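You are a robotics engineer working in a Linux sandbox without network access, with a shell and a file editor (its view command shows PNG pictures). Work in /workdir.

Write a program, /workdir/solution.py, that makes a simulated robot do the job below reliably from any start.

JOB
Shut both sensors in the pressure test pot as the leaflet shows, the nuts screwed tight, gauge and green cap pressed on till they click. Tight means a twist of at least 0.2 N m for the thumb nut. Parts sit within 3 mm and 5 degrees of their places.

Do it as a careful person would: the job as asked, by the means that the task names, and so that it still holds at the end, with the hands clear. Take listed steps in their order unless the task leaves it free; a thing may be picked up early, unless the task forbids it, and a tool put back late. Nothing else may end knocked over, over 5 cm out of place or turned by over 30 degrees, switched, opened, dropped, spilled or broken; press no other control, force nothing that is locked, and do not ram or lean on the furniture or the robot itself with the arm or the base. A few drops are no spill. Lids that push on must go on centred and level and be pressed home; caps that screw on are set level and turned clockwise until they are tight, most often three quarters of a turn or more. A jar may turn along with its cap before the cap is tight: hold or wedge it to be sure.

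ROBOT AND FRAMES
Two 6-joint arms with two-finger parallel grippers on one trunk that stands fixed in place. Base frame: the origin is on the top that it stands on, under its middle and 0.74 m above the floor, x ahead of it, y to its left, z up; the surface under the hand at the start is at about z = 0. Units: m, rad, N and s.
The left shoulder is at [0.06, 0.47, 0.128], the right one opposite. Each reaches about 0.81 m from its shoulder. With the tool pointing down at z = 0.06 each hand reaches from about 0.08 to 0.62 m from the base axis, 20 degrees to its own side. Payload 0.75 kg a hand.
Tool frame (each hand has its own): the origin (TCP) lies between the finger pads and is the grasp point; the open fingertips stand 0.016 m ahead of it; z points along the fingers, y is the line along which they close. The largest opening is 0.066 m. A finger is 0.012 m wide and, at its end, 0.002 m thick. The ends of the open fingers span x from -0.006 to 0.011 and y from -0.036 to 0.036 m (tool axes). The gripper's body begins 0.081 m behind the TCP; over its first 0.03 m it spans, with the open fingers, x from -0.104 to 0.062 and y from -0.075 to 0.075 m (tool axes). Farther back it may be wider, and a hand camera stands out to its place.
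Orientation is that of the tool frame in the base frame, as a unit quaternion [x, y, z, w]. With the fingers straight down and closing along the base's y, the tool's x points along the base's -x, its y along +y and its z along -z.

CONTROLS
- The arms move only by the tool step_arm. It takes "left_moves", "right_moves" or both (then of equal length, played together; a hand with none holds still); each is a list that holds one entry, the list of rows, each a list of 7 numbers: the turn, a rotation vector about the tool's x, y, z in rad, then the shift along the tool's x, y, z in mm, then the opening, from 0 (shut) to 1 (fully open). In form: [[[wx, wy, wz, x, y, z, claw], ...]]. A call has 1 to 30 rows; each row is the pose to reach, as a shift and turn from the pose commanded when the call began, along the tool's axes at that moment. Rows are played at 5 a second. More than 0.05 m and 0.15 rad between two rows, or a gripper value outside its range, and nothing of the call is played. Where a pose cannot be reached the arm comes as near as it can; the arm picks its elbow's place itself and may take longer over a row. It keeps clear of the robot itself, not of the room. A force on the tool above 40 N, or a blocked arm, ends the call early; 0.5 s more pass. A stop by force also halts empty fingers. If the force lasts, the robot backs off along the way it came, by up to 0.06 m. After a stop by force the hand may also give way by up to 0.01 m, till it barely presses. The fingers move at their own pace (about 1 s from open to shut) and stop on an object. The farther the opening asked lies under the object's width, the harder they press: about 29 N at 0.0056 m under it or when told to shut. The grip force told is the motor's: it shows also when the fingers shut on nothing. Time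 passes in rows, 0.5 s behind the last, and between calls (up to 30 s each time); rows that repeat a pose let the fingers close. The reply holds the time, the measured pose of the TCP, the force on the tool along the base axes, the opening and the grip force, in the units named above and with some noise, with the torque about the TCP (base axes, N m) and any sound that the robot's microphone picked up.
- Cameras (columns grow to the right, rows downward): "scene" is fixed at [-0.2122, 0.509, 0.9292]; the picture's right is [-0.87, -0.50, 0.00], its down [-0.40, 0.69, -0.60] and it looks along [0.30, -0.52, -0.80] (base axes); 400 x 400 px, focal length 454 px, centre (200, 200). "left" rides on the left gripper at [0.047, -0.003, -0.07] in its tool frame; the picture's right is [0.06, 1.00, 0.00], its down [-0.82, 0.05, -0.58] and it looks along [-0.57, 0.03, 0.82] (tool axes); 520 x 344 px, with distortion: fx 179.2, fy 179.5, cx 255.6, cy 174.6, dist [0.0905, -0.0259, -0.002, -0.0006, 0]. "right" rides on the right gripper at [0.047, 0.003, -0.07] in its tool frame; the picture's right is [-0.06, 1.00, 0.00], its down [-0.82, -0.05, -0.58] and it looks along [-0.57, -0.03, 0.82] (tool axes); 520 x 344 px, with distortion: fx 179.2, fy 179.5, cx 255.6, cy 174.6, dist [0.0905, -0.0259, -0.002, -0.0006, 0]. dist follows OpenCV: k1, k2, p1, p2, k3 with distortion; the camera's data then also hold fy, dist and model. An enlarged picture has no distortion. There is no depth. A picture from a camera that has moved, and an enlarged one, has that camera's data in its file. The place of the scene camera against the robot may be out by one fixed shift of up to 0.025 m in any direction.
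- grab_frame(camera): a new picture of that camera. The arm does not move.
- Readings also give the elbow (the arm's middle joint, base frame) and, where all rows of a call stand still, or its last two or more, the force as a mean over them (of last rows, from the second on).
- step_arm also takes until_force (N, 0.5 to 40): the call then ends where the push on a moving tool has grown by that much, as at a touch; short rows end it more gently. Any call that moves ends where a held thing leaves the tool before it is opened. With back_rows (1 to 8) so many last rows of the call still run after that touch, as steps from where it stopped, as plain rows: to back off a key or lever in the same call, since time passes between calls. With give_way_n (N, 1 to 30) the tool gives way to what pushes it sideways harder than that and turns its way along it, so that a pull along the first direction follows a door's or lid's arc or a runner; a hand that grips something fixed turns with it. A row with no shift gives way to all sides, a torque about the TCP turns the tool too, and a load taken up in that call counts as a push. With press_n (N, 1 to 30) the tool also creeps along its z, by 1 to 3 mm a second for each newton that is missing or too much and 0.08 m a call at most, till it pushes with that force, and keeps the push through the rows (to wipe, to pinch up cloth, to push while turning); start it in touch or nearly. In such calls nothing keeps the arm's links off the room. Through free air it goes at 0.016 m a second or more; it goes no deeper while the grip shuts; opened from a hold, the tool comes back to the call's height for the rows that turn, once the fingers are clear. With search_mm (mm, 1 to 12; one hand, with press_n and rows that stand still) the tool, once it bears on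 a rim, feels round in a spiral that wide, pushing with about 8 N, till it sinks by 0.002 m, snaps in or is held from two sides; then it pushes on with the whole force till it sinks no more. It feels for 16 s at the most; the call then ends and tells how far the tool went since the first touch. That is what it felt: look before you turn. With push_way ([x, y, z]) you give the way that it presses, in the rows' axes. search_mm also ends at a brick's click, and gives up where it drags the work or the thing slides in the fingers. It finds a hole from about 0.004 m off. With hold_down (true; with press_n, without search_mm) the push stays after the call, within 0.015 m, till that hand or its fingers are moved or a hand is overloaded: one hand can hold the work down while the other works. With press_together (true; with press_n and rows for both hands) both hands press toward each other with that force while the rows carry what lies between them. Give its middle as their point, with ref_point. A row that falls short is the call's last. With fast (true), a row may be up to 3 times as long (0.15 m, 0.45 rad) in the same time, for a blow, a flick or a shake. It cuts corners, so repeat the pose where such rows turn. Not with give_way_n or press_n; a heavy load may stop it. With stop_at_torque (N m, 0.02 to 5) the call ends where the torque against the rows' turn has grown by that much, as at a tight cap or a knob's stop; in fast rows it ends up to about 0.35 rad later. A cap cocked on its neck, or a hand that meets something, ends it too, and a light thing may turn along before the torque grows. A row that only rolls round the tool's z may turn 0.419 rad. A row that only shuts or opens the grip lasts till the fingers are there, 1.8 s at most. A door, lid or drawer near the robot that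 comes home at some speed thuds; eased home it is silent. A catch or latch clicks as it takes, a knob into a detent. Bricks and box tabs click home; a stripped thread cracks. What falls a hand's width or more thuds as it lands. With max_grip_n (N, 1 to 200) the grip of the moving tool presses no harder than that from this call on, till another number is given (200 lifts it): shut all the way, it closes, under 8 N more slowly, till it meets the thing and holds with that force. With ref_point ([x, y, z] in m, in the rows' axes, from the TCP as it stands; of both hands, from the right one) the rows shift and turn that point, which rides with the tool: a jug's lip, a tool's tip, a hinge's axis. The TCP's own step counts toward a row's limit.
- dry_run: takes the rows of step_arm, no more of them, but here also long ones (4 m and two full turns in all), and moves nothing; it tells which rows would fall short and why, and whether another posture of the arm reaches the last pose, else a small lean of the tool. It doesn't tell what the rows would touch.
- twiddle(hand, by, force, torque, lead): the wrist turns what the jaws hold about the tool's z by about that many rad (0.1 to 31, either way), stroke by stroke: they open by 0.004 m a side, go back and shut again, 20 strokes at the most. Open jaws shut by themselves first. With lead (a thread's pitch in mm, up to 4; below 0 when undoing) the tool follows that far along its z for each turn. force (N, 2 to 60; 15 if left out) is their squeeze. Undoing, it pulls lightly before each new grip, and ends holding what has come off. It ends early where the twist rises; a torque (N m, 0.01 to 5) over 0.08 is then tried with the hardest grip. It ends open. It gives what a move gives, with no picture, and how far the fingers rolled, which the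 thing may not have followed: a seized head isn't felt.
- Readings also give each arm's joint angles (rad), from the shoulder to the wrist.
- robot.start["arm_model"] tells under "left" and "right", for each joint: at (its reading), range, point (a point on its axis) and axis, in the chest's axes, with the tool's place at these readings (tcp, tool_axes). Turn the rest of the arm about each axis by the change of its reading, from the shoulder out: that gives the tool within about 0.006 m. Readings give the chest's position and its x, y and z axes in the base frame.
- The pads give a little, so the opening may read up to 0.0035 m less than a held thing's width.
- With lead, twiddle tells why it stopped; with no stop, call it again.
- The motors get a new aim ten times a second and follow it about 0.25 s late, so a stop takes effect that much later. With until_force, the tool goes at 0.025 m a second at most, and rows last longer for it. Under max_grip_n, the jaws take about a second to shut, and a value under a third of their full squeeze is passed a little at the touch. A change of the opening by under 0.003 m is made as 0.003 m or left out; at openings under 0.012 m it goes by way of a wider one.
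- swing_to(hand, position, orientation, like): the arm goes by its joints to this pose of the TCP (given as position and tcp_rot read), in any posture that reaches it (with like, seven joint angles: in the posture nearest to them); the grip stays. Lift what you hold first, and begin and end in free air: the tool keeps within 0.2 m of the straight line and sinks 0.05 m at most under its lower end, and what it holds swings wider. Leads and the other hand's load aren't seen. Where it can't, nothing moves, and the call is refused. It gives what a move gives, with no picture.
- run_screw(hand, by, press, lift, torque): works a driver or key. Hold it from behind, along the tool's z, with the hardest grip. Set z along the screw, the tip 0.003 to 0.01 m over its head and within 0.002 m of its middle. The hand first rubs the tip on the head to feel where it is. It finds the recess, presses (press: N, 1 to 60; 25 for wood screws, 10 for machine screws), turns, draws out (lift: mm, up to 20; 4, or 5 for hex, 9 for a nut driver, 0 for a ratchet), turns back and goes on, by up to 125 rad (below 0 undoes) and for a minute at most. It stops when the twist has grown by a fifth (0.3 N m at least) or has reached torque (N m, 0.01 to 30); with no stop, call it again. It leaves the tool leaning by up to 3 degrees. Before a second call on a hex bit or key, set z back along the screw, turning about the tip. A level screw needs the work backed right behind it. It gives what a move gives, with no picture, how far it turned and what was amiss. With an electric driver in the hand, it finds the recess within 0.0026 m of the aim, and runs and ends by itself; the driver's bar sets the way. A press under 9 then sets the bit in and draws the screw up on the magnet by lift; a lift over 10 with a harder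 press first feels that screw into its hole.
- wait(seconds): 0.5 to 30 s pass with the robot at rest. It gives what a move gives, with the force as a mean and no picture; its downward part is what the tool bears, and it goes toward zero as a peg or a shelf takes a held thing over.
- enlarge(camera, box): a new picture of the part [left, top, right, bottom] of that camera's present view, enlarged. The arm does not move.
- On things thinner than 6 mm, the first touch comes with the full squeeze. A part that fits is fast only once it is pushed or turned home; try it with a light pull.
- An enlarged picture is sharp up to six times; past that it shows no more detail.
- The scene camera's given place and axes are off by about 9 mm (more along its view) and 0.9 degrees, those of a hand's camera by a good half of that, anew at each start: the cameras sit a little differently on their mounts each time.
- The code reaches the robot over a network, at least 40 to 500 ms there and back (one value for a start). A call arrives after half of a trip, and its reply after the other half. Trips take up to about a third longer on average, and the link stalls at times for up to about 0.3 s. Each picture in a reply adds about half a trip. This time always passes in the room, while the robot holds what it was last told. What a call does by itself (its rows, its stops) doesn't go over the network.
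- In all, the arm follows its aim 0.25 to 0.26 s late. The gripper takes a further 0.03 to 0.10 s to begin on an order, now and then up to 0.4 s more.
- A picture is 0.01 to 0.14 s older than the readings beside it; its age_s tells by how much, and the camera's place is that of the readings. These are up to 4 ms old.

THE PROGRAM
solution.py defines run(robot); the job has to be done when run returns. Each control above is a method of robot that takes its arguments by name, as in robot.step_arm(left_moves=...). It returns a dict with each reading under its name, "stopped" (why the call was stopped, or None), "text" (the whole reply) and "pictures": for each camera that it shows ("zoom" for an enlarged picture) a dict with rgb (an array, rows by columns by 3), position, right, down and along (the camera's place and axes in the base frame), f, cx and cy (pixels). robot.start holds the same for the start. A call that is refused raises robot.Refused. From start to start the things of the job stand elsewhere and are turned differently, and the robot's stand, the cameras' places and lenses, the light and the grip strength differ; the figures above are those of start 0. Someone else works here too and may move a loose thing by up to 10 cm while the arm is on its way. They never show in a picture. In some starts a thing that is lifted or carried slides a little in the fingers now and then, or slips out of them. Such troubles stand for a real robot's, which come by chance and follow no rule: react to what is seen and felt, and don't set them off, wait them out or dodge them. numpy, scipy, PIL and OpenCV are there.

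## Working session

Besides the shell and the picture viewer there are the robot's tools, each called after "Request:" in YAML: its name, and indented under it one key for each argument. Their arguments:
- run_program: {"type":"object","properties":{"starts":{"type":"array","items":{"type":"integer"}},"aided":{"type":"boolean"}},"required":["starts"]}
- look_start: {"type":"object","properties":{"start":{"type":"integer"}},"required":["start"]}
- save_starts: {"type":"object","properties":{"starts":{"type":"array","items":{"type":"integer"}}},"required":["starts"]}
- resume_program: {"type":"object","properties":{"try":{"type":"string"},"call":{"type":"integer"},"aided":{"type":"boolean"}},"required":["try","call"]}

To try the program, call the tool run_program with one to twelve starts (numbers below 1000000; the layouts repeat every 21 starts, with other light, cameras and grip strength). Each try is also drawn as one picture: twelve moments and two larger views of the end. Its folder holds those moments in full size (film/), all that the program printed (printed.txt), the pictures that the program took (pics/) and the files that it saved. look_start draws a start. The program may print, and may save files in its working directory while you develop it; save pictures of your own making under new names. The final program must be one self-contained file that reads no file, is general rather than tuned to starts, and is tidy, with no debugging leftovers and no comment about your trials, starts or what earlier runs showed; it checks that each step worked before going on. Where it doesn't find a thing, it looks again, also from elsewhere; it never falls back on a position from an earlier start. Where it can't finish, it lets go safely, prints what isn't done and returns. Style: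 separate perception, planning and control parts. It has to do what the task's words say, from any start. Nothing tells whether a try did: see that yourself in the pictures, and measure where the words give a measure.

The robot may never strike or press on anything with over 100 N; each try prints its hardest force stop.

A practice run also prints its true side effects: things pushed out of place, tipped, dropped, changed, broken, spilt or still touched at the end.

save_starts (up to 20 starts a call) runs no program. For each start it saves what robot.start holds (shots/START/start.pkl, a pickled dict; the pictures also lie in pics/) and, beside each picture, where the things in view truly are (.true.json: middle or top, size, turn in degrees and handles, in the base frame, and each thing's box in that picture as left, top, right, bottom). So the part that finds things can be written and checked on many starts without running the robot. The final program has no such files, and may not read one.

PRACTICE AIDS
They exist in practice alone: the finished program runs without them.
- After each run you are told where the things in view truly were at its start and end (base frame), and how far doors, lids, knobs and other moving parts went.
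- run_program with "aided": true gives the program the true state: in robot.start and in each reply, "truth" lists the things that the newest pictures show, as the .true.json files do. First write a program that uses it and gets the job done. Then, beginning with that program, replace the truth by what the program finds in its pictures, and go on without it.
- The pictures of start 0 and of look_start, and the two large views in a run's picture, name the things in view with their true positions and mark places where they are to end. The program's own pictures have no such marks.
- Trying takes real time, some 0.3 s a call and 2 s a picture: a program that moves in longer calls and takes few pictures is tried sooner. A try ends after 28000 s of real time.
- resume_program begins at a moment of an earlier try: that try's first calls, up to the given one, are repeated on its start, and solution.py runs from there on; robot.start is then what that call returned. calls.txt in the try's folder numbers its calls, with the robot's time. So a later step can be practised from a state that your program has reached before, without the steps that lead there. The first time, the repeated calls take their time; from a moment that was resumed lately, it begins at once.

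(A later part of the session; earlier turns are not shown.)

```bash
cd /workdir && cat src/g_job.py
```

```text
# ======================================================================
# The job: the leaflet's steps, each one checked before the next.
# ======================================================================

class Job:
    TRIES = 8
    NUT_OPENING = 42.0
    TWIST = 0.33
    # What a hand looks at on its side of the table: the spot, and its distance, elevation and swing.
    OUTLOOKS = [((150, 230, 0), 340, 72, 0), ((200, 200, 0), 330, 60, -45), ((120, 200, 0), 330, 80, 50),
                ((200, 0, 30), 330, 55, 0)]
    SPOTS = list(itertools.product((20, 160, 300), (-400, -260, -110, 110, 260, 400)))

    def __init__(self, robot):
        self.robot, self.belief = robot, Belief(robot.start)
        self.eyes = Eyes(robot, self.belief)
        self.arms = {}
        self.arms.update({hand: Arm(robot, self.belief, hand, self.arms) for hand in HANDS})
        self.homes = dict(self.belief.joints)
        self.finder, self.origins, self.places, self.clicked = None, {}, {}, set()
        self.steps = [('make room round the base', self.make_room, 'base')]
        self.steps += [('put in the ' + name, self.place, name) for name in list(SEATS)[:7]]
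        for name in NUTS:
            self.steps += [('put on ' + name, self.place, name), ('run down ' + name, self.run_down, name)]
        self.steps += [('tighten ' + name, self.tighten, name) for name in NUTS * 2]
        self.steps += [('press on the ' + name, self.place, name) for name in ('gauge', 'cap')]

    def do(self):
        self.get_bearings()
        while self.steps:
            self.attempt(*self.steps[0][1:])
            self.steps.pop(0)

    def attempt(self, step, name):
        for tries in range(self.TRIES):
            try:
                if tries:
                    self.recover(name, tries - 1)
                return step(name)
            except (Trouble, self.robot.Refused) as trouble:
                print('Trouble:', trouble)
        raise Trouble('all tries with the %s have failed' % name)

    # ---- looking

    def visit(self, hand, target, *choices, reserved=(), **more):
        """Moves a hand to where its camera sees the target; tells whether there is such a place."""
        q = Room(self.belief, hand, reserved=reserved).viewpoint(np.array(target, float), *choices, **more)
        if q is not None:
            self.arms[hand].go(q)
            self.arms[hand].set_opening(OPEN)
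        return q is not None

    def get_bearings(self):
        """Surveys the table; if the pictures do not agree with each other, anew and with the other hand first."""
        for tries, needed in enumerate((0.7, 0.7, 0.6, 0.4)):
            try:
                return self.survey(HANDS[::(-1) ** tries], needed)
            except (Trouble, self.robot.Refused) as trouble:
                print('Trouble:', trouble)
        raise Trouble('the table cannot be surveyed')

    def survey(self, hands, needed):
        """Finds all parts, and with them the errors of the arms and cameras."""
        self.belief.forget()
        for hand, arm in self.arms.items():
            arm.anchor()
            self.eyes.measure_fingers(hand)
        self.finder, views = Finder(self.belief, self.eyes), []
        for hand in hands:
            side = 1 if hand == 'left' else -1
            for target, distance, elevation, swing in self.OUTLOOKS:
                if self.visit(hand, np.multiply(target, (1, side, 1)), [distance, distance + 40], [elevation],
                              turns=[side * swing]):
                    views.append(self.eyes.view(hand))
                    self.finder.take_stock(views[-1])
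                    if len(views) in (2, 4, 6):
                        self.finder.review(views)
        if self.finder.review(views) < needed:
            raise Trouble('the pictures of the table do not agree')
        views.append(self.eyes.view('scene'))
        self.finder.take_stock(views[-1], [])
        self.finder.place_leaflet(views)
        self.eyes.denied.clear()
        self.search(STOCK)
        self.belief.clutter.append((self.belief.where('lower seal'), SEAL_REST))

    def look_down(self, spot, variant):
        """A whole picture of the table round a spot, or None."""
        hand = min(HANDS[::1 if spot[1] > 0 else -1], key=lambda hand: len(self.belief.carried_by(hand)))
        turns = np.roll((0, 35, -35, 70, -70), -variant)
        there = self.visit(hand, (*spot, 0), (270, 310, 360), (85, 75, 62), turns=turns)
        return self.eyes.view(hand) if there else None

    def search(self, names, near=(150, 0)):
        """Looks over the table, beginning near a spot, until each of these parts has been seen twice."""
        belief = self.belief
        spots = sorted(self.SPOTS, key=lambda spot: length(np.subtract(spot, near)))
        for look in range(len(spots) + 8):
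            missing = self.finder.missing(names)
            if not missing or not spots:
                break
            guessed = [name for name in missing if name in belief.parts]
            spot = belief.where(guessed[look % len(guessed)])[:2, 3] if guessed and look % 3 < 2 else spots.pop(0)
            view = self.look_down(spot, look)
            if view:
                self.finder.take_stock(view, names)
        lost = [name for name in names if name not in belief.parts]
        if lost:
            raise Trouble('the %s is not to be found' % ', '.join(lost))

    def locate(self, name, variant):
        """Finds a part that may have fallen, however it lies, beginning where it was last."""
        self.belief.parts.pop(name, None)
        near, examined = self.belief.where(name)[:2, 3], []
        for look, spot in enumerate(sorted([near, *self.SPOTS], key=lambda spot: length(spot - near))):
            view = self.look_down(spot, variant + look)
            for lead in self.finder.leads(view, name) if view else []:
                if all(length(lead - other) > 20 for other in examined):
                    examined.append(lead)
                    if self.examine(name, lead):
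                        return
        raise Trouble('the %s is not to be found' % name)

    def examine(self, name, point):
        """Looks closely at a point from several sides, and tells whether the part is there."""
        radius, views = SHAPES[kind_of(name)].radius, []
        near, far = HANDS[::1 if point[1] > 0 else -1]
        for hand, turns in ((near, (75, 60, 90, 45)), (near, (0, 20, -20)), (near, (-75, -60, -90, -45)),
                            (far, (0, 20, -20, 40, -40))):
            if not self.belief.carried_by(hand) and self.visit(
                    hand, point, radius + np.array([170, 200, 240, 290]), (50, 60, 42, 70), turns=turns):
                views.append(self.eyes.view(hand, point + (1.3 * radius + 12) * np.vstack([np.eye(3), -np.eye(3)])))
                self.finder.fit_known(views[-1])
        return len(views) >= 2 and self.finder.identify(name, views, point)

    def make_way(self, worker, work=()):
        """Parks the other hand where it sees the pot from the side and is clear of the worker at these poses."""
        belief, hand = self.belief, other_than(worker)
        postures = [q for q in (belief.joints_for(worker, T) for T in work) if q is not None]
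        reserved = [body for q in postures for body in belief.arm_bodies(worker, q)]
        if not self.visit(hand, apply(belief.where('base'), (0, 0, 70)), (300, 340, 400, 470), (33, 42, 55),
                          reserved=reserved):
            self.arms[hand].go(self.homes[hand])

    def sees(self, *names, first=HANDS[0]):
        """Looks with both hands' cameras, then closer at each part that is amiss. Tells whether all were seen."""
        hands = first, other_than(first)
        seen = self.eyes.look(hands[0], *names) | self.eyes.look(hands[1], *names)
        return all(name in seen or len(names) > 1 and any(name in self.eyes.look(hand, name) for hand in hands)
                   for name in names)

    def loose_parts(self):
        return [name for name in STOCK if name in self.belief.parts and self.belief.parents[name] is None]

    # ---- taking a part

    def refind(self, name):
        """Makes sure of this part, and of the loose parts that pictures have denied."""
        doubtful = [other for other in self.loose_parts() if other in self.eyes.denied]
        for other in doubtful:
            self.finder.distrust(other)
        self.search(sorted({name, *doubtful}, key=STOCK.index), self.belief.where(name)[:2, 3])

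    def make_room(self, name):
        """Draws the empty base by a rod away from the robot's mast, if no hand would fit in at the inlet."""
        belief = self.belief
        self.refind(name)
        T = belief.where(name)
        short = min(35.0, 126 - length(apply(T, INLET)[:2]))
        place = pose(short * unit(T[:3, 3] * (1, 1, 0))) @ T
        plan = (short > 8 and has_room(belief, name, place, 10)
                and plan_transfer(rooms_for(belief, name), name, T, place, ON_TABLE))
        if not plan:
            return
        arm = self.grip(name, plan, ON_TABLE)
        belief.attach(name, None)
        drawn = place @ inverse(T)
        arm.glide(drawn @ arm.tool, 2.0, free=False)
        arm.relax()
        self.release(arm, name, drawn @ self.origins[name], None)
        if not self.sees(name, first=arm.hand):
            raise Trouble('the %s is not where it was drawn' % name)

    def fetch(self, name):
        """Picks the part up with the hand that can place it; if none can, it is first set down where one can."""
        seat = SEATS[name]
        for _ in range(4):
            self.refind(name)
            place = self.belief.where('base') @ seat.place
            plan, direct = plan_fetching(self.belief, name, place, seat)
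            if direct:
                self.places[name] = seat.place @ inverse(place) @ plan[2]
                return self.pick(name, plan, seat)
            self.set_aside(self.pick(name, plan, ON_TABLE), name)
        raise Trouble('the %s cannot be gripped as it has to be' % name)

    def grip(self, name, plan, seat):
        """Shuts the fingers on a part as planned, and gives the arm that holds it."""
        belief, handling, (hand, grasp, place) = self.belief, HANDLING[kind_of(name)], plan
        arm = self.arms[hand]
        self.make_way(hand, [shift(z=height) @ T @ grasp for T, heights in (
            (belief.where(name), (0, 60)), (place, (0, seat.rise))) for height in heights])
        way = way_back(arm.chain, belief.where(name) @ grasp)
        arm.go(arm.joints_for(pose(handling.headroom * way) @ belief.where(name) @ grasp, afresh=True))
        arm.set_opening(handling.opening)
        for height in (26, 0):
            if name not in self.eyes.look(hand, name):
                raise Trouble('the %s is not where it was' % name)
            T = pose(height * way) @ belief.where(name) @ grasp
            arm.glide(pose(8 * way) @ T)
            arm.settle(T, 1.0 if height == 0 else 3.0, way)
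        arm.set_opening(0.0, max_grip_n=200)
        if not -4.5 < arm.width - handling.width < 2.5:
            raise Trouble('the fingers missed the %s' % name)
        self.origins[name] = belief.where(name)
        belief.attach(name, hand)
        aside = apply(belief.mean[name] @ grasp, FINGERTIP)[1]
        belief.mean[name] = shift(y=-aside) @ belief.mean[name]
        belief.loosen(name, spread(2, 0.7))
        return arm

    def pick(self, name, plan, seat):
        arm = self.grip(name, plan, seat)
        for step in way_out(self.belief, name):
            arm.glide(pose(step) @ arm.tool, min(10.0, length(step) / 3))
        if not self.holds(arm, name):
            raise Trouble('the %s is not in the hand' % name)
        return arm

    def holds(self, arm, name):
        if arm.width < max(1.0, HANDLING[kind_of(name)].width - 5):
            return False
        if name in self.eyes.look(arm.hand, name):
            return True
        self.belief.unsettle(name, 1.5)
        return self.sees(name, first=other_than(arm.hand))

    # ---- placing a part

    def aim(self, name, place, height):
        """The tool's pose with the held part this high over its place."""
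        return self.belief.where('base') @ shift(z=height) @ place @ inverse(self.belief.mean[name])

    def offset(self, name):
        """Where the part is against its place."""
        return self.belief.between('base', name)[:3, 3] - SEATS[name].place[:3, 3]

    def inspect(self, arm, name):
        """Measures the held part against the pot; a small one gets a picture of its own."""
        self.belief.loosen(name, spread(0.3, 0.15))
        measured = SHAPES[kind_of(name)].radius < 20 and name in self.eyes.look(arm.hand, name)
        if not self.sees(*['base'] if measured else [name, 'base'], first=arm.hand):
            raise Trouble('the %s is not seen over the pot' % name)

    def place(self, name):
        """Brings a part from where it is to its place in the pot."""
        seat = SEATS[name]
        if self.is_lodged(name):
            self.tamp(name)
        if self.is_seated(name) and not seat.clicks or name in self.clicked and self.is_in_pot(name):
            return
        if self.belief.parents[name] not in HANDS:
            self.fetch(name)
        arm = self.arms[self.belief.parents[name]]
        place = self.carry_over(arm, name)
        arm.settle(self.aim(name, place, self.offset(name)[2]), 1.5)
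        arm.glide(self.aim(name, place, seat.rim + (12 if name == 'lower seal' else 7)), 7.0)
        if name == 'lower seal':
            self.hook_on(arm, name, place)
        else:
            self.insert(arm, name, place)
        if seat.clicks:
            self.press_home(arm, name, place)
        self.release(arm, name, shift(z=seat.rest) @ place)
        if not self.sees(name, 'base', first=arm.hand):
            raise Trouble('the %s is not seen in its place' % name)
        if self.is_lodged(name):
            self.tamp(name)
        if not self.is_seated(name):
            raise Trouble('the %s is not in its place' % name)

    def carry_over(self, arm, name):
        """Carries the held part over its place, minding how it has slid in the fingers. Gives its pose to be."""
        belief, seat = self.belief, SEATS[name]
        for there in (False, True):
            planned = belief.where('base') @ self.places.setdefault(name, seat.place)
            place = plan_placing(belief, name, planned, seat)
            if place is None and kind_of(name) not in UNSTEADY:
                self.set_aside(arm, name)
                raise Trouble('the %s has to be gripped anew' % name)
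            turned = place is not None and not np.allclose(place, planned)
            if turned:
                self.places[name] = inverse(belief.where('base')) @ place
                self.make_way(arm.hand, [self.aim(name, self.places[name], height) for height in (0, seat.rise)])
            if turned or not there:
                arm.go(arm.joints_for(self.aim(name, self.places[name], seat.rise), afresh=True))
                self.inspect(arm, name)
        return self.places[name]

    def set_aside(self, arm, name):
        """Sets the held part down outside the pot: on a free spot of the table, or else where it was taken."""
        belief, seat = self.belief, SEATS[name]
        place = plan_parking(belief, name, belief.where('base') @ seat.place, seat)
        place = self.origins[name] if place is None else place
        self.make_way(arm.hand, [shift(z=height) @ place @ inverse(belief.mean[name]) for height in (0, 60)])
        arm.go(arm.joints_for(shift(z=30) @ place @ inverse(belief.mean[name]), afresh=True))
        if not self.holds(arm, name):
            raise Trouble('the %s is not in the hand' % name)
        T = place @ inverse(belief.mean[name])
        arm.glide(shift(z=12) @ T, 5.0)
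        arm.settle(shift(z=5) @ T, 2.0)
        arm.glide(T, 2.0, free=False)
        self.release(arm, name, place, None)
        if not self.sees(name, first=arm.hand):
            raise Trouble('the %s is not where it was set down' % name)

    def is_in_pot(self, name):
        return name in self.belief.parts and self.belief.parents[name] == 'base'

    def is_seated(self, name):
        if not self.is_in_pot(name):
            return False
        offset, tilt = self.offset(name), tilt_of(self.belief.between('base', name))
        tilt_allowed = 3.0 if name in ('lower seal', 'barrel', 'lid') else 4.5 if name != 'cap' else 8.0
        return length(offset[:2]) < 2.5 and offset[2] < SEATS[name].rest + 2.5 and tilt < tilt_allowed * DEG

    def is_lodged(self, name):
        """Whether a seal sits askew on its seat."""
        return ('seal' in name and self.is_in_pot(name) and not self.is_seated(name)
                and length(self.offset(name)[:2]) < 4.5 and self.offset(name)[2] < 10.5)

    def tamp(self, name):
        """Presses a lodged seal down with the shut fingertips."""
        belief, seat = self.belief, SEATS[name]
        plan = plan_tamping(belief, name) or plan_tamping(belief, name, 3.0)
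        if plan is None:
            raise Trouble('no hand can press the %s down' % name)
        arm, spot = self.arms[plan[0]], plan[1]
        self.make_way(arm.hand, [belief.where('base') @ shift(z=height) @ spot for height in (0, seat.rise)])
        arm.go(arm.joints_for(belief.where('base') @ shift(z=seat.rise) @ spot, afresh=True))
        arm.set_opening(0.0, max_grip_n=15)
        self.sees('base', first=arm.hand)
        arm.glide(belief.where('base') @ shift(z=28) @ spot, 7.0)
        self.sees('base', first=arm.hand)
        arm.settle(belief.where('base') @ shift(z=20) @ spot, 0.8)
        arm.glide(belief.where('base') @ spot, 2.5, free=False)
        arm.push(belief.where('base') @ spot, 6, FINGERTIP)
        arm.relax()
        arm.glide(shift(z=40) @ arm.tool, free=False)
        belief.put(name, seat.place, spread(2, 1.5), 'base')
        if not self.sees(name, 'base', first=arm.hand):
            raise Trouble('the %s is not seen in its place' % name)

    def hook_on(self, arm, name, place):
        """A finger does not fit between ring and boss, so the far side is hooked on and the near side let fall."""
        drop, grasp = SEATS[name].drop, inverse(self.belief.mean[name])
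        near = unit(apply(place @ grasp, FINGERTIP) * (1, 1, 0))
        hooked = place @ SEATS[name].tipping(grasp)
        arm.settle(self.aim(name, hooked, 23), 1.0)
        self.inspect(arm, name)
        arm.settle(self.aim(name, hooked, 21), 0.8)
        arm.glide(self.aim(name, hooked, drop + 3), 3.0, free=False)
        arm.glide(self.aim(name, pose(0.8 * near) @ hooked, drop), 2.0, free=False)

    def insert(self, arm, name, place):
        """Pecks in a widening spiral until the part goes past the rim of its seat, then lowers it without force."""
        seat, bias = SEATS[name], np.zeros(3)
        depth, levels = min(seat.rim - seat.drop, 3.5), [seat.rim]
        for peck in range(24):
            reach = 0.4 * np.sqrt(max(0, peck - 3))
            aside = reach * compass(2.4 * peck)
            sought = pose(aside) @ place @ turn(z=reach / 150 * np.sin(1.7 * peck))
            if peck % 2 == 0:
                if peck:
                    arm.glide(shift(z=6) @ arm.tool, free=False)
                self.inspect(arm, name)
                arm.settle(self.aim(name, sought, seat.rim + 3), 1.0)
            arm.approach(self.aim(name, pose(bias) @ sought, seat.rim + 0.5), 4.0, free=False)
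            offset = self.offset(name)
            if offset[2] < max(seat.rim, np.median(levels)) - 0.55 * depth or length(offset[:2]) < seat.centred:
                break
            levels.append(offset[2])
            bias -= 0.3 * (offset - aside) * (1, 1, 0)
        else:
            raise Trouble('the %s does not go in' % name)
        if self.offset(name)[2] > seat.drop + 1:
            arm.glide(self.aim(name, sought, seat.drop - 0.5), 3.0, free=False)
        self.inspect(arm, name)
        if self.offset(name)[2] > seat.drop + 2.5 or length(self.offset(name)[:2]) > 4:
            raise Trouble('the %s is not in' % name)

    def press_home(self, arm, name, place):
        """Presses harder and harder, easing off in between, until the part clicks."""
        arm.heard = ''
        for force in (8, 13, 17, 20, 8, 22, 8, 24):
            clicked = 'snap' in arm.heard or 'click' in arm.heard
            arm.push(self.aim(name, place, max(0.0, self.offset(name)[2] - 2)), 12 if clicked else force,
                     self.belief.mean[name][:3, 3])
            if clicked or self.offset(name)[2] < -6 or length(self.offset(name)[:2]) > 7:
                break
        arm.relax()
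        if 'snap' not in arm.heard and 'click' not in arm.heard:
            raise Trouble('the %s did not click' % name)
        self.clicked.add(name)

    def release(self, arm, name, place, parent='base'):
        arm.set_opening(HANDLING[kind_of(name)].loose)
        self.belief.put(name, place, spread(2, 1.5) if parent else sliding(place, 3, 3, 0.4), parent)
        arm.glide(shift(z=HANDLING[kind_of(name)].headroom - 15) @ arm.tool, free=False)

    # ---- screwing the nuts down

    def gap_under(self, name):
        return self.belief.between('lid', name)[2, 3] - LID_TOP

    def on_nut(self, hand, name, roll=None):
        """The tool's pose upright on the nut, with the wrist at this roll."""
        belief = self.belief
        T = pose(belief.where(name)[:3, 3], belief.where('base')[:3, :3]) @ shift(z=4.5 + FINGERTIP[2]) @ DOWN
        if roll is None:
            return T
        q = belief.joints_for(hand, T)
        if q is None:
            raise Trouble('the %s hand cannot reach the %s' % (hand, name))
        return belief.tool_at(hand, belief.chains[hand].rolled(q, roll))

    def take_station(self, name):
        """Brings the hand that can turn the nut farthest in one stroke over it. Gives its arm and that span."""
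        belief = self.belief
        options = []
        for room in rooms_for(belief, name):
            low, high, strain = room.sweep(self.on_nut(room.hand, name), self.NUT_OPENING, 35)
            if high - low > 0.8 and strain < np.inf:
                away = length(belief.between(name, room.hand)[:2, 3])
                options.append((high - low - strain - away / 250, room.hand, low, high))
        if not options:
            raise Trouble('no hand can turn the %s' % name)
        _, hand, low, high = max(options)
        arm = self.arms[hand]
        self.make_way(hand, [self.on_nut(hand, name, roll) for roll in np.linspace(low, high, 8)])
        arm.go(arm.joints_for(shift(z=35) @ self.on_nut(hand, name, low), afresh=True))
        arm.set_opening(self.NUT_OPENING)
        if not self.sees(name, 'base', first=hand):
            raise Trouble('the %s is not on its rod' % name)
        arm.glide(shift(z=8) @ self.on_nut(hand, name, low))
        return arm, low, high

    def stroke(self, arm, name, low, angle, pace, **limits):
        """Winds the wrist back, grips the nut and turns it clockwise. Tells whether the twist stopped that."""
        belief = self.belief
        if arm.wound > low + 0.05:
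            arm.roll(low - arm.wound)
        arm.settle(self.on_nut(arm.hand, name, low), 1.2)
        arm.opening = 0.0
        arm.roll(angle, pace, **limits)
        stop, turned, width = arm.stop, arm.wound - low, arm.width
        arm.set_opening(self.NUT_OPENING)
        if not 19 < width < 27:
            raise Trouble('the fingers missed the %s' % name)
        belief.mean[name] = shift(z=-min(turned / (2 * np.pi), max(0.0, self.gap_under(name)))) @ belief.mean[name]
        belief.loosen(name, spread(0.2, (0.1, 0.1, 0.2)))
        belief.loosen('base', spread((0, 0, 1), (1, 1, 0)))
        if 'base' not in self.eyes.look(other_than(arm.hand), 'base', name):
            self.eyes.look(arm.hand, 'base', name)
        return 'torque' in stop or 'twist' in stop

    def run_down(self, name):
        """Stops short of the lid: one nut that bears on it alone would lever it up."""
        if not self.is_in_pot(name):
            self.place(name)
        arm, low, high = self.take_station(name)
        for _ in range(int(50 / (high - low))):
            if self.gap_under(name) < 1.2:
                return arm.glide(shift(z=35) @ arm.tool, free=False)
            angle = min(high - low, 2 * np.pi * (self.gap_under(name) - 0.8))
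            self.stroke(arm, name, low, angle, 0.41, stop_at_torque=0.15, max_grip_n=12)
        raise Trouble('the %s does not run down' % name)

    def tighten(self, name):
        if not self.is_in_pot(name):
            self.run_down(name)
        arm, low, high = self.take_station(name)
        angle = min(high - low, 2.7)
        for _ in range(int(20 / angle)):
            stalled = self.stroke(arm, name, low, angle, 0.15, stop_at_torque=self.TWIST, max_grip_n=200)
            if stalled and self.gap_under(name) < 1.0:
                return arm.glide(shift(z=35) @ arm.tool, free=False)
        raise Trouble('the %s does not get tight' % name)

    # ---- when something has gone wrong

    def back_off(self, arm, name=None):
        """Lifts a hand straight out of the work; a part that it no longer holds is forgotten."""
        belief = self.belief
        arm.relax()
        for held in belief.carried_by(arm.hand):
            if not self.holds(arm, held):
                belief.attach(held, None)
                del belief.parts[held]
        if not belief.carried_by(arm.hand) and arm.opening < 1:
            arm.set_opening(HANDLING[kind_of(name)].loose if name else OPEN)
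        for _ in range(8):
            if Room(belief, arm.hand).gaps(arm.joints, arm.width).min() > 10 and belief.where(arm.hand)[2, 3] > 60:
                break
            arm.glide(pose(25 * way_back(arm.chain, arm.tool)) @ arm.tool, free=False)

    def recover(self, name, variant):
        """Gets the hands clear and finds out where the pot and the part are now. A part that is still held
        stays in the hand, unless it has failed again and again."""
        belief = self.belief
        for arm in self.arms.values():
            self.back_off(arm, name)
        if name == 'base' or 'base' in self.eyes.denied:
            self.find_pot()
        held = name in belief.parts and belief.parents[name] in HANDS
        if name == 'base' or held and (variant % 3 < 2 or kind_of(name) in UNSTEADY):
            return
        if held:
            self.set_aside(self.arms[belief.parents[name]], name)
        if name in self.places and not self.is_in_pot(name) and length(self.offset(name)[:2]) < 15:
            belief.put(name, shift(z=SEATS[name].rest) @ self.places[name], spread(3, 2), 'base')
        if not (self.is_in_pot(name) and self.beholds(name)):
            self.locate(name, variant)
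            if length(self.offset(name)[:2]) < 6 and self.offset(name)[2] < SEATS[name].rim + 6:
                belief.attach(name, 'base')

    def beholds(self, name):
        """Whether a part of the pot is seen, from where the hands are or from elsewhere."""
        if self.sees(name, 'base'):
            return True
        for hand, elevation in itertools.product(HANDS, (70, 40)):
            if not self.belief.carried_by(hand) and self.visit(
                    hand, self.belief.where(name)[:3, 3], (240, 290, 340), (elevation, elevation + 10)):
                if name in self.eyes.look(hand, name, 'base'):
                    return True
        return False

    def find_pot(self):
        """Seeks the pot anew if it is not where it was; what is in it goes along."""
        belief = self.belief
        if self.beholds('base'):
            return
        T = belief.where('base')
        contents = {name: belief.parts.pop(name) for name in belief.carried_by('base')}
        del belief.parts['base']
        try:
            self.search(['base'], T[:2, 3])
        finally:
            belief.parts.update(contents)
            if 'base' not in belief.parts:
                belief.put('base', T, spread((0.2, 0.2, 5), (8, 8, 0.4)))

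    def let_go(self, arm, name):
        """Sets a held part aside; failing that, lowers it on to what is below and opens the fingers there."""
        belief = self.belief
        try:
            self.set_aside(arm, name)
        except (Trouble, self.robot.Refused) as trouble:
            print('Trouble:', trouble)
        if name not in belief.carried_by(arm.hand):
            return
        for _ in range(20):
            gap = Room(belief, arm.hand).gaps(arm.joints, arm.width).min()
            if gap < 3 or arm.bears:
                break
            arm.glide(shift(z=1 - gap) @ arm.tool, 4.0, free=False)
        self.release(arm, name, belief.where(name), None)

    def retire(self):
        """Sets down what a hand still holds, and takes the hands away."""
        for hand, arm in self.arms.items():
            try:
                self.back_off(arm)
                for name in self.belief.carried_by(hand):
                    self.let_go(arm, name)
                arm.go(self.homes[hand])
            except Exception as trouble:
                print('Trouble:', trouble)


def run(robot):
    job = Job(robot)
    try:
        job.do()
    except Exception as trouble:
        print('Giving up:', trouble)
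    job.retire()
    print('Not done: ' + ', '.join(step[0] for step in job.steps) if job.steps else 'The pot is shut.')
```

```bash
cd /workdir && cp old/sol_058.py solution.py && cat ed.py && cat mk.sh && cat e24.py && cat t74.py && cat dev_tail.py | head -120
```

```text
def sub(f,a,b,n=1):
    s=open(f).read(); assert s.count(a)>=1,(f,a); assert n!=1 or s.count(a)==1,(f,a,s.count(a)); open(f,'w').write(s.replace(a,b))
def between(f,a,b,new):
    s=open(f).read(); i=s.index(a); j=s.index(b,i) if b else len(s); open(f,'w').write(s[:i]+new+s[j:])
A,B_,C,D,E_,F,G=['/workdir/src/%s.py'%n for n in 'a_geometry b_parts c_perception d_finder e_planning f_control g_job'.split()]
#!/bin/bash
# mk.sh experiment.py : builds solution.py = src + dev harness + experiment
cd /workdir; cat src/*.py dev_head.py dev_tail.py $1 > solution.py; python3 -c "import solution"
def displace(B,names,rng):
    """practice only: the belief about these parts is shifted, as if somebody had moved them the other way"""
    first=names[0]; along=list(names[1:])+B.carried_by(first)+[n for h in HANDS for n in B.carried_by(h)]
    saved={n:B.parts.pop(n) for n in along if n in B.parts}
    for k in range(400):
        c=B.where(first)[:3,3]*(1,1,0); far=rng.uniform(50,100) if k<200 else rng.uniform(20,50)
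        M=pose(c+far*compass(rng.uniform(0,6.28)))@turn(z=rng.uniform(-20,20)*DEG)@pose(-c)
        T=M@B.where(first)
        if has_room(B,first,T,5) and T[0,3]>0 and (first!='base' or length(apply(T,INLET)[:2])>110): break
    B.parts.update(saved)
    for n in names:
        if n in B.parts and B.parents[n] is None: B.mean[n]=M@B.mean[n]
    print('INJECTED',first,(T[:3,3]-c)[:2].round())
def inject(job):
    rng=np.random.default_rng(int(abs(ROBOT.start['right_position'][0]*1e5+ROBOT.start['left_position'][1]*1e5)))
    carries={'lower seal',['barrel','lid','nut 1','gauge'][rng.integers(4)]}; grips={'sensor 1'}
    @patch(Job,'carry_over')
    def _(orig,self,arm,name):
        if name in carries: carries.discard(name); displace(self.belief,['base'],rng)
        return orig(self,arm,name)
    @patch(Job,'fetch')
    def _(orig,self,name):
        if name in grips: grips.discard(name); displace(self.belief,['holder','sensor 1','sensor 2','gauge'],rng)
        return orig(self,name)
def run(robot):
    job=begin(robot); inject(job); full(job)
from rr import *
import numpy as np
def dump(job,f):
    B=job.belief
    pickle.dump(dict(belief={k:v for k,v in B.__dict__.items() if k not in('chains','parts','cache','clutter')},clutter=[T for T,_ in B.clutter],parts=list(B.parts),start=job.robot.start),open(f,'wb'))
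run,tag,n=sys.argv[1],sys.argv[2],int(sys.argv[3])
def setup(M,job):
    if run.startswith('060'): M.inject(job)
    else:
        S=M.ROBOT.start; rng=np.random.default_rng(int(abs(S['right_position'][0]*1e5+S['left_position'][1]*1e5))); u=[rng.uniform(0.05,0.6) for _ in range(4)][-1]; M.inject(job,['upper seal'],u,u)
M,job=rerun('/workdir/runs/%s/solution.py'%run,run,tag,n,setup)
dump(job,'/workdir/v/hang_%s.pkl'%run)
for n in job.belief.parts:
    if 'seal' in n or n=='base': print(n,job.belief.where(n).round(2)[:3].tolist())

# ---------------------------------------------------------------- dev reporting
ROBOT=None; LOG=None; _print=print
def say(*a):
    _print('[%d|%.0fs]'%(ROBOT.n,ROBOT.t),*a,file=LOG,flush=True)
def print(*a):
    say(*a); _print('[%d]'%ROBOT.n,*a)
def truth_for(B,name):
    c=[t for t in ROBOT.last if TN.get(t['name'])==kind_of(name)]
    if not c: return {}
    mid=apply(B.where(name),SHAPES[kind_of(name)].middle)
    t=min(c,key=lambda t:length(np.array(t['centre'])*1000-mid))
    return {k:v for k,v in t.items() if k in('centre','tilt','yaw','foot_top_z')}
FITS=[]
@patch(Eyes,'good')
def _(orig,self,fit):
    ok=orig(self,fit); FITS.append((fit,ok)); return ok
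def show_fits(tag,names):
    last={f.name:(f,ok) for f,ok in FITS}
    say(tag,' '.join('%s%s:%d/%.2f/%.0f'%('' if ok else '!',n,f.count,f.share,f.surprise) for n,(f,ok) in last.items() if n in names or (f.count>=20 and not ok and f.share<0.3)))
    if FITS:
        im=np.clip(FITS[0][0].view.colour,0,255).astype(np.uint8)
        for n,(f,ok) in last.items():
            if hasattr(f,'outline'):
                for p,a in zip(f.outline.pixels,f.agreeing): cv2.circle(im,tuple(np.round(p*16).astype(int)),14,((0,255,0) if ok else (255,255,0)) if a else (255,0,255),-1,cv2.LINE_AA,4)
        cv2.imwrite('fit_%03d.jpg'%ROBOT.n,im[...,::-1])
@patch(Eyes,'look')
def _(orig,self,camera,*names):
    FITS.clear(); seen=orig(self,camera,*names); show_fits('  look '+camera,names); return seen
@patch(Finder,'take_stock')
def _(orig,self,view,*a):
    FITS.clear(); orig(self,view,*a); show_fits('  stock '+view.camera,()); say('  votes',{n:v for n,v in self.votes.items() if n in self.belief.parts})
@patch(Arm,'settle')
def _(orig,self,T,within,*a,**k):
    n=ROBOT.n; r=orig(self,T,within,*a,**k); o,an=self.miss(T)
    if not r: say('  settle',within,r,'tries',ROBOT.n-n,o,'%.2f deg'%(an/DEG))
    return r
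@patch(Arm,'approach')
def _(orig,self,T,beyond=0.0,free=True,way=UP):
    r=orig(self,T,beyond,free,way)
    if beyond:
        for n in self.belief.carried_by(self.hand): say('  peck',n,JOB.offset(n),'F',self.reply[self.hand+'_contact_force'])
    return r
@patch(Arm,'push')
def _(orig,self,T,force,point):
    r=orig(self,T,force,point); o,an=self.miss(T)
    say('  push',force,[JOB.offset(n) for n in self.belief.carried_by(self.hand)],'miss',o,'%.2f deg'%(an/DEG),'F',self.reply[self.hand+'_contact_force'],self.heard); return r
@patch(Job,'pick')
def _(orig,self,name,plan,seat):
    hand,grasp,place=plan; T=self.belief.where(name)@grasp
    say('pick',name,hand,'at',T[:3,3],'lean %.0f'%((np.pi-tilt_of(T))/DEG),'to',place[:3,3])
    arm=orig(self,name,plan,seat)
    say('held: width %.1f'%arm.width,'vs plan',step_of(grasp@self.belief.mean[name])*DM); return arm
@patch(Job,'tamp')
def _(orig,self,name):
    print('tamp',name,self.offset(name),'%.1f'%(tilt_of(self.belief.between('base',name))/DEG)); orig(self,name); say('tamped',self.offset(name))
@patch(Job,'inspect')
def _(orig,self,arm,name):
    B=self.belief; before=B.between('base',name)
    try: orig(self,arm,name)
    finally: say('inspect',name,self.offset(name),'tilt %.2f'%(tilt_of(B.between('base',name))/DEG),'change',step_of(inverse(before)@B.between('base',name))*DM)
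@patch(Job,'release')
def _(orig,self,arm,name,*a):
    say('release',name,name!='base' and self.offset(name),'F',arm.reply[arm.hand+'_contact_force']); return orig(self,arm,name,*a)
@patch(Job,'stroke')
def _(orig,self,arm,name,low,angle,*a,**k):
    k0=len(ROBOT.log); B=self.belief; b0=B.where('base')
    try: return orig(self,arm,name,low,angle,*a,**k)
    finally:
        rs=[r for n,kind,kw,r in ROBOT.log[k0:] if 'stop_at_torque' in kw]
        if rs: r=rs[-1]; say('stroke',name,arm.hand,'low %.1f by %.2f turned %.2f'%(low,angle,arm.chain.handed*r[arm.hand+'_joint angles'][6]-low),'w %.1f'%(r[arm.hand+'_gripper_width']*1e3),'Tz',r[arm.hand+'_ft_torque'][2],'stop' if r['stopped'] else '','gap %.2f'%self.gap_under(name),'pot',(step_of(inverse(b0)@B.where('base'))*DM)[2:5],'lid tilt %.1f'%(tilt_of(B.between('base','lid'))/DEG))
@patch(Job,'attempt')
def _(orig,self,step,name):
    B=self.belief; checkpoint(self,'%02d'%len(self.steps)); say('=====',self.steps[0][0])
    try: orig(self,step,name)
    finally:
        finish(self,False)
        if name=='base': say('DONE? base',B.where(name)[:3,3],truth_for(B,name))
        elif name in B.parts: say('DONE?',name,self.offset(name),'tilt %.1f'%(tilt_of(B.between('base',name))/DEG),'yaw %.1f'%(bearing(B.between('base',name)[:3,0])/DEG),'truth',truth_for(B,name))
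@patch(Finder,'review')
def _(orig,self,views):
    r=orig(self,views); say('review %.2f'%r); return r
@patch(Job,'get_bearings')
def _(orig,self):
    if self.finder is None:
        orig(self); report(self)
def report(job):
    B=job.belief; out=[]
    for n in B.parts:
        c=[truth_pose(t) for t in ROBOT.truth[::-1] if TN.get(t['name'])==kind_of(n)]
        if c: out.append('%s %s'%(n,np.round((B.where(n)-min(c,key=lambda T:length(T[:3,3]-B.where(n)[:3,3])))[:3,3],0)))
    say('errors',' '.join(out))
    for h in HANDS: say('  ',h,B.mean[h+' joints']/DEG,'cam',step_of(inverse(B.mounts[h])@B.mean[h+' camera'])*DM,'fr',job.arms[h].friction.state.T[0]*1e3,job.arms[h].friction.state.T[1])
def checkpoint(job,tag):
    B=job.belief
    st=dict(n=ROBOT.n,belief={k:v for k,v in B.__dict__.items() if k not in('chains','parts','cache','clutter')},clutter=[T for T,_ in B.clutter],parts=list(B.parts),start={k:v for k,v in FIRST.items()},
            arms={h:dict(command=a.command,opening=a.opening,fs=a.friction.state,fc=a.friction.cov) for h,a in job.arms.items()},
            extra={k:v for k,v in job.__dict__.items() if k not in('belief','eyes','arms','robot','finder','steps')},left=len(job.steps),votes=job.finder.votes,tables=job.finder.tables)
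    pickle.dump(st,open('cp_%s.pkl'%tag.replace(' ','_'),'wb')); say('CHECKPOINT',tag)
def begin(robot,resume=None):
    global ROBOT,FIRST,LOG,JOB
    LOG=open('log.txt','w'); ROBOT=Logged(robot); FIRST=robot.start
    if not resume:
        JOB=Job(ROBOT); return JOB
    st=pickle.load(open(resume,'rb')); FIRST=ROBOT.start=st['start']; ROBOT.n=st['n']
    JOB=job=Job(ROBOT); B=job.belief; B.__dict__.update(st['belief']); B.parts={n:SHAPES[kind_of(n)] for n in st['parts']}; job.__dict__.update(st['extra']); B.clutter=[(T,SEAL_REST) for T in st.get('clutter',[])]
    job.finder=Finder(B,job.eyes); job.finder.votes=st.get('votes') or {n:3 for n in B.parts}; job.steps=job.steps[-st.get('left',0):]; job.finder.tables=st.get('tables',{})
    for h,a in job.arms.items():
        d=st['arms'][h]; a.command,a.opening,a.friction.state,a.friction.cov=d['command'],d['opening'],d['fs'],d['fc']
    return job
@patch(Job,'recover')
def _(orig,self,name,variant):
    say('recover',name,'believed',self.belief.where(name)[:3,3],self.belief.parents[name],'truth',[(t['centre'],t['tilt']) for t in ROBOT.last if TN.get(t['name'])==kind_of(name)]); orig(self,name,variant)
@patch(Finder,'identify')
def _(orig,self,name,views,point):
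    ok=orig(self,name,views,point); T=self.belief.where(name)
    say('identify',name,ok,len(views),'lead',point,'at',apply(T,SHAPES[kind_of(name)].middle),'tilt %.0f'%(tilt_of(T)/DEG),'yaw %.0f'%(bearing(T[:3,0])/DEG),'good',self.votes[name],'truth',[(t['centre'],t['tilt']) for t in ROBOT.last if TN.get(t['name'])==kind_of(name)]); return ok
@patch(Job,'set_aside')
def _(orig,self,arm,name):
    orig(self,arm,name); T=self.belief.where(name); say('set aside',name,apply(T,SHAPES[kind_of(name)].middle),'tilt %.0f'%(tilt_of(T)/DEG),truth_for(self.belief,name))
```

```bash
cd /workdir && ls src && cat src/f_*.py && grep -n "INLET\|symmetr\|folds\|120" src/*.py | head -60
```

```text
a_geometry.py
b_parts.py
c_perception.py
d_finder.py
e_planning.py
f_control.py
g_job.py


# ======================================================================
# Control: moving soft joints with friction to where they are wanted.
# ======================================================================

class Friction:
    """How far a joint's aim must lead the joint before it moves, either way. Learnt while moving."""

    SCATTER = 3e-3

    def __init__(self):
        self.state = np.c_[np.zeros(6), np.ones(6)]
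        self.cov = np.tile(np.diag([0.005 ** 2, 0.35 ** 2]), (6, 1, 1))

    @staticmethod
    def usual(reach, ways):
        sag = np.array([0, -0.04 * reach, -6.0, 0, 0, 0])
        return (sag + ways * np.array([1.8, 7 + 0.022 * reach, 8.0, 3.5, 4.0, 3.0])) * 1e-3

    def lead(self, reach, ways):
        return self.state[:, 0] + self.state[:, 1] * self.usual(reach, ways)

    def forget(self, amount):
        self.cov[:, 0, 0] += amount ** 2
        self.cov[:, 1, 1] += 0.02 ** 2

    def learn(self, reach, ways, shortfall):
        rows = np.c_[np.ones(6), self.usual(reach, ways)] * (ways != 0)[:, None]
        shared = np.einsum('jab,jb->ja', self.cov, rows)
        gain = shared / ((shared * rows).sum(axis=1) + self.SCATTER ** 2)[:, None]
        self.state += gain * shortfall[:, None]
        self.state = np.clip(self.state, (-0.012, 0.5), (0.012, 1.8))
        self.cov -= gain[:, :, None] * shared[:, None, :]


class Arm:
    """Drives one arm. Rows count from the commanded pose, so that pose is kept track of."""

    GIVE = np.array([23, 3.8, 4.2, 80, 27, 80]) * 1e-6  # rad for each N mm on a joint

    def __init__(self, robot, belief, hand, arms):
        self.robot, self.belief, self.hand, self.arms = robot, belief, hand, arms
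        self.chain, self.friction = belief.chains[hand], Friction()
        self.command = self.chain.forward(self.joints)[0]
        self.opening, self.reply, self.heard, self.stop = OPEN, robot.start, '', ''

    @property
    def joints(self):
        return self.belief.joints[self.hand]

    @property
    def tool(self):
        return self.belief.where(self.hand)

    @property
    def width(self):
        return self.belief.openings[self.hand]

    @property
    def wound(self):
        return self.chain.handed * self.joints[5]

    @property
    def bears(self):
        """Whether the tool rests on something."""
        return self.reply[self.hand + '_contact_force'][2] > 6.5

    def lead(self, q, ways=0):
        return self.friction.lead(self.reach(q), ways)

    def reach(self, q):
        return length((self.chain.forward(q)[0][:3, 3] - self.chain.shoulder)[:2])

    def joints_for(self, T, afresh=False):
        """The joints for a pose: near the present ones, or worked out afresh."""
        q = self.belief.joints_for(self.hand, T, None if afresh else self.joints)
        if q is None or self.chain.margin(q) < 0:
            raise Trouble('the %s hand cannot reach' % self.hand)
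        return q

    def take(self, reply):
        self.reply = reply
        self.heard += str(reply.get('heard') or '')
        self.belief.sense(reply)

    def anchor(self):
        """Commands the present pose outright, after which the commanded pose is known."""
        T = self.chain.forward(self.joints + self.lead(self.joints))[0]
        try:
            self.take(self.robot.swing_to(
                hand=self.hand, position=(T[:3, 3] / 1000).tolist(),
                orientation=Rotation.from_matrix(T[:3, :3]).as_quat().tolist(),
                like=np.insert(self.joints, 2, 0.0).tolist()))
        except self.robot.Refused:
            T = self.chain.forward(self.joints)[0]
        self.command = T

    def play(self, aims, **options):
        """Plays joint aims as rows; tells whether all of them ran."""
        poses = []
        for aim in aims:
            before = poses[-1] if poses else self.command
            step = step_of(inverse(before) @ self.chain.forward(aim)[0])
            count = int(max(length(step[:3]) / 0.14, length(step[3:]) / 47)) + 1
            poses += [before @ step_pose(step * (k + 1) / count) for k in range(count)]
        return self.play_poses(poses, **options)

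    def play_poses(self, poses, **options):
        while poses:
            turned = [length(step_of(inverse(self.command) @ T)[:3]) > 2.8 for T in poses[:30]] + [True]
            batch, poses = poses[:turned.index(True)], poses[turned.index(True):]
            rows = [step_of(inverse(self.command) @ T).tolist() + [self.opening / OPEN] for T in batch]
            self.take(self.robot.step_arm(**{self.hand + '_moves': [rows]}, **options))
            self.command, self.stop = batch[-1], self.reply['stopped'] or ''
            if self.stop:
                for arm in self.arms.values():
                    arm.anchor()
                if 'left the tool' in self.stop:
                    raise Trouble('something has slipped from the %s hand' % self.hand)
                return False
            if 'out of reach' in self.reply['text']:
                self.anchor()
                raise Trouble('the %s hand cannot reach' % self.hand)
        return True

    def follow(self, path, free=True):
        """Leads the joints along a path, each by its friction, and eases off at the end."""
        start, aims, ways, run = self.joints, [], np.zeros(6), np.zeros(6)
        for before, q in zip([start] + path[:-1], path):
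            turned = (np.abs(q - before) > 1e-4) & (np.sign(q - before) != ways)
            ways, run = np.where(turned, np.sign(q - before), ways), np.where(turned, 0, run) + np.abs(q - before)
            aims += [q + self.lead(q, ways)] if aims else [before + self.lead(q, ways), q + self.lead(q, ways)]
        goal = path[-1]
        done = self.play(aims + [aims[-1], goal + self.lead(goal)])
        self.friction.forget(1e-3 + 4e-3 * min(1.0, length(goal - start)))
        if done and free and not self.bears:
            self.friction.learn(self.reach(goal), ways * (run > 4e-3), goal - self.joints)
        return done

    def travel(self, waypoints, pace=35.0):
        """Goes by joint waypoints, easing in and out of each, at about `pace` mm a row."""
        path = []
        for a, b in zip([self.joints] + waypoints, waypoints):
            step = step_of(inverse(self.chain.forward(a)[0]) @ self.chain.forward(b)[0])
            count = int(1.4 * max(length(step[3:]), 270 * np.abs(b - a).max()) / pace) + 2
            if np.abs(b - a).max() > 1e-3:
                path += [a + (b - a) * (1 - np.cos(np.pi * k / count)) / 2 for k in range(1, count + 1)]
        if path and not self.follow(path):
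            raise Trouble('the %s arm was stopped on its way' % self.hand)

    def go(self, goal):
        self.travel(Room(self.belief, self.hand).route(goal, self.width))

    def line(self, start, end, pace):
        """The joints along a straight line between two poses of the tool."""
        step = step_of(inverse(start) @ end)
        count = int(max(length(step[3:]), 200 * length(step[:3])) / pace) + 1
        return [self.joints_for(start @ step_pose(step * k / count)) for k in range(1, count + 1)]

    def glide(self, T, pace=10.0, free=True):
        return self.follow(self.line(self.tool, T, pace), free)

    def approach(self, T, beyond=0.0, free=True, way=UP):
        """Backs off and comes down to T, and on `beyond` it, dragging every joint the same way each time."""
        q = self.joints_for(T)
        rise = self.joints_for(pose(8 * way) @ T) - q
        J = self.chain.forward(q)[1]
        ways = np.where(np.abs(rise) > 2e-3, np.sign(rise), np.where(T[2, :3] @ J[3:] < -50, -1, 1))
        back = ways * np.maximum(np.abs(rise), (6e-3, 10e-3, 8e-3, 7e-3, 8e-3, 10e-3))
        deeper = self.line(T, shift(z=-beyond) @ T, 3.0) if beyond else []
        return self.follow([q + back, q + back, q + back / 2, q] + deeper, free)

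    def miss(self, T):
        """How far the fingertips are from where they would be with the tool at T, and the angle between."""
        return apply(self.tool, FINGERTIP) - apply(T, FINGERTIP), length(step_of(inverse(T) @ self.tool)[:3])

    def settle(self, T, within, way=UP):
        """Repeats the approach until the fingertips are this near their aim sideways."""
        for _ in range(7):
            if not self.approach(T, way=way):
                raise Trouble('the %s arm was stopped' % self.hand)
            offset, angle = self.miss(T)
            if self.bears and offset[2] > 3:
                raise Trouble('the %s hand meets something' % self.hand)
            if self.bears and offset[2] > -1 and length(offset[:2]) < 1 + within:
                self.relax()
                return True
            if length(offset[:2]) < within and abs(offset[2]) < 0.5 + 1.5 * within and angle < 0.004 + 0.006 * within:
                return True
        return False

    def push(self, T, force, point):
        """Aims at T and leans on from there, so that a point of the tool presses straight down."""
        q = self.joints_for(T)
        tool, J, _ = self.chain.forward(q)
        torques = J.T @ np.r_[np.cross(point, -tool[2, :3]), -tool[2, :3]] * force
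        aim = q + self.lead(q, np.sign(self.joints_for(shift(z=-3) @ T) - q)) + self.GIVE * torques
        step = step_of(inverse(self.command) @ self.chain.forward(aim)[0])
        return self.play_poses([self.command @ step_pose(step * min(1, k / 4)) for k in range(1, 6)])

    def relax(self):
        """Stops pressing on whatever the tool touches."""
        self.play([self.joints + self.lead(self.joints)] * 2)

    def roll(self, angle, pace=0.41, **options):
        """Lets the fingers reach their opening, then turns the tool about its axis."""
        count = int(abs(angle) / pace) + 1
        return self.play_poses([self.command @ turn(z=angle * k / count) for k in range(count + 1)], **options)

    def set_opening(self, opening, **options):
        if opening != self.opening:
            self.opening = opening
            self.play_poses([self.command], **options)
src/b_parts.py:25:INLET = np.array([0.0, -91.1, 0.0])
src/b_parts.py:26:INLET_TOP = 35.2
src/b_parts.py:35:        Round('brass', 6.5, 14.1, 24.1, INLET), Round('brass', 3.7, 24.1, INLET_TOP - 0.7, INLET),
src/b_parts.py:36:        Round('brass', 3.7, INLET_TOP - 0.7, INLET_TOP, INLET, top_radius=3),
src/d_finder.py:68:    'base': Footprint('grey', 14, (-1, 72), 5, marks=('brass', [INLET + 20 * UP])),
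src/e_planning.py:8:LEVERS = np.array([500, 500, 400, 200, 250, 120])  # mm that the hand may move for a rad of each joint
src/e_planning.py:138:                for rise in (0, 30, 60, 90, 120, 160, 200, 250)]
src/e_planning.py:222:    `bearings`. The part looks the same `folds` times in a turn."""
src/e_planning.py:224:    def __init__(self, width, points, bearings=(0, 180), leans=(0, 15, -15, 22, -22, 30, -30, 38, -38, 43), folds=24,
src/e_planning.py:226:        self.width, self.folds, self.headroom = width, folds, headroom
src/e_planning.py:229:            (((lean / 15) ** 2 * 0.5 + (abs(wrap(way, 180)) / 15 if folds == 2 else 0)
src/e_planning.py:245:        return np.array([turn(z=2 * np.pi * k / self.folds) for k in range(self.folds)])
src/e_planning.py:249:    'base': Handling(6.0, [RODS[0] + 50 * UP], range(0, 360, 30), (0,), folds=1, headroom=110),
src/e_planning.py:250:    'lower seal': Handling(7.0, [(0, 49, 2.0)], leans=(-9,), folds=36)
src/e_planning.py:252:    'cradle': Handling(7.2, [(x, 0, 14.5) for x in (0, 7, 14, 21)], leans=(0, 3, -3, 8, -8, 17, -17), folds=2,
src/e_planning.py:254:    'sensor': Handling(8.5, [(0, 0, 51)], (0, 180, 20, 200, -20, 160, 45, 225, -45, 135), folds=2, slack=4)
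src/e_planning.py:259:    'lid': Handling(21.8, [(0, 0, 19)], range(0, 120, 20), folds=3),
src/e_planning.py:262:    'cap': Handling(13.4, [(0, 0, 7)], [0], (15, 20, -25, -30, 30, -35, 45, -45, -55), folds=36)
src/e_planning.py:294:    'cap': Seat(shift(*INLET[:2], 24.1), 25, 11, 7.5, clicks=True),
src/e_planning.py:346:    yaws = range(0, 360, 45) if tilt else (0, 90, 45, 135) if HANDLING[kind_of(name)].folds == 2 else (0,)
src/g_job.py:12:    OUTLOOKS = [((150, 230, 0), 340, 72, 0), ((200, 200, 0), 330, 60, -45), ((120, 200, 0), 330, 80, 50),
src/g_job.py:172:        short = min(35.0, 126 - length(apply(T, INLET)[:2]))
```

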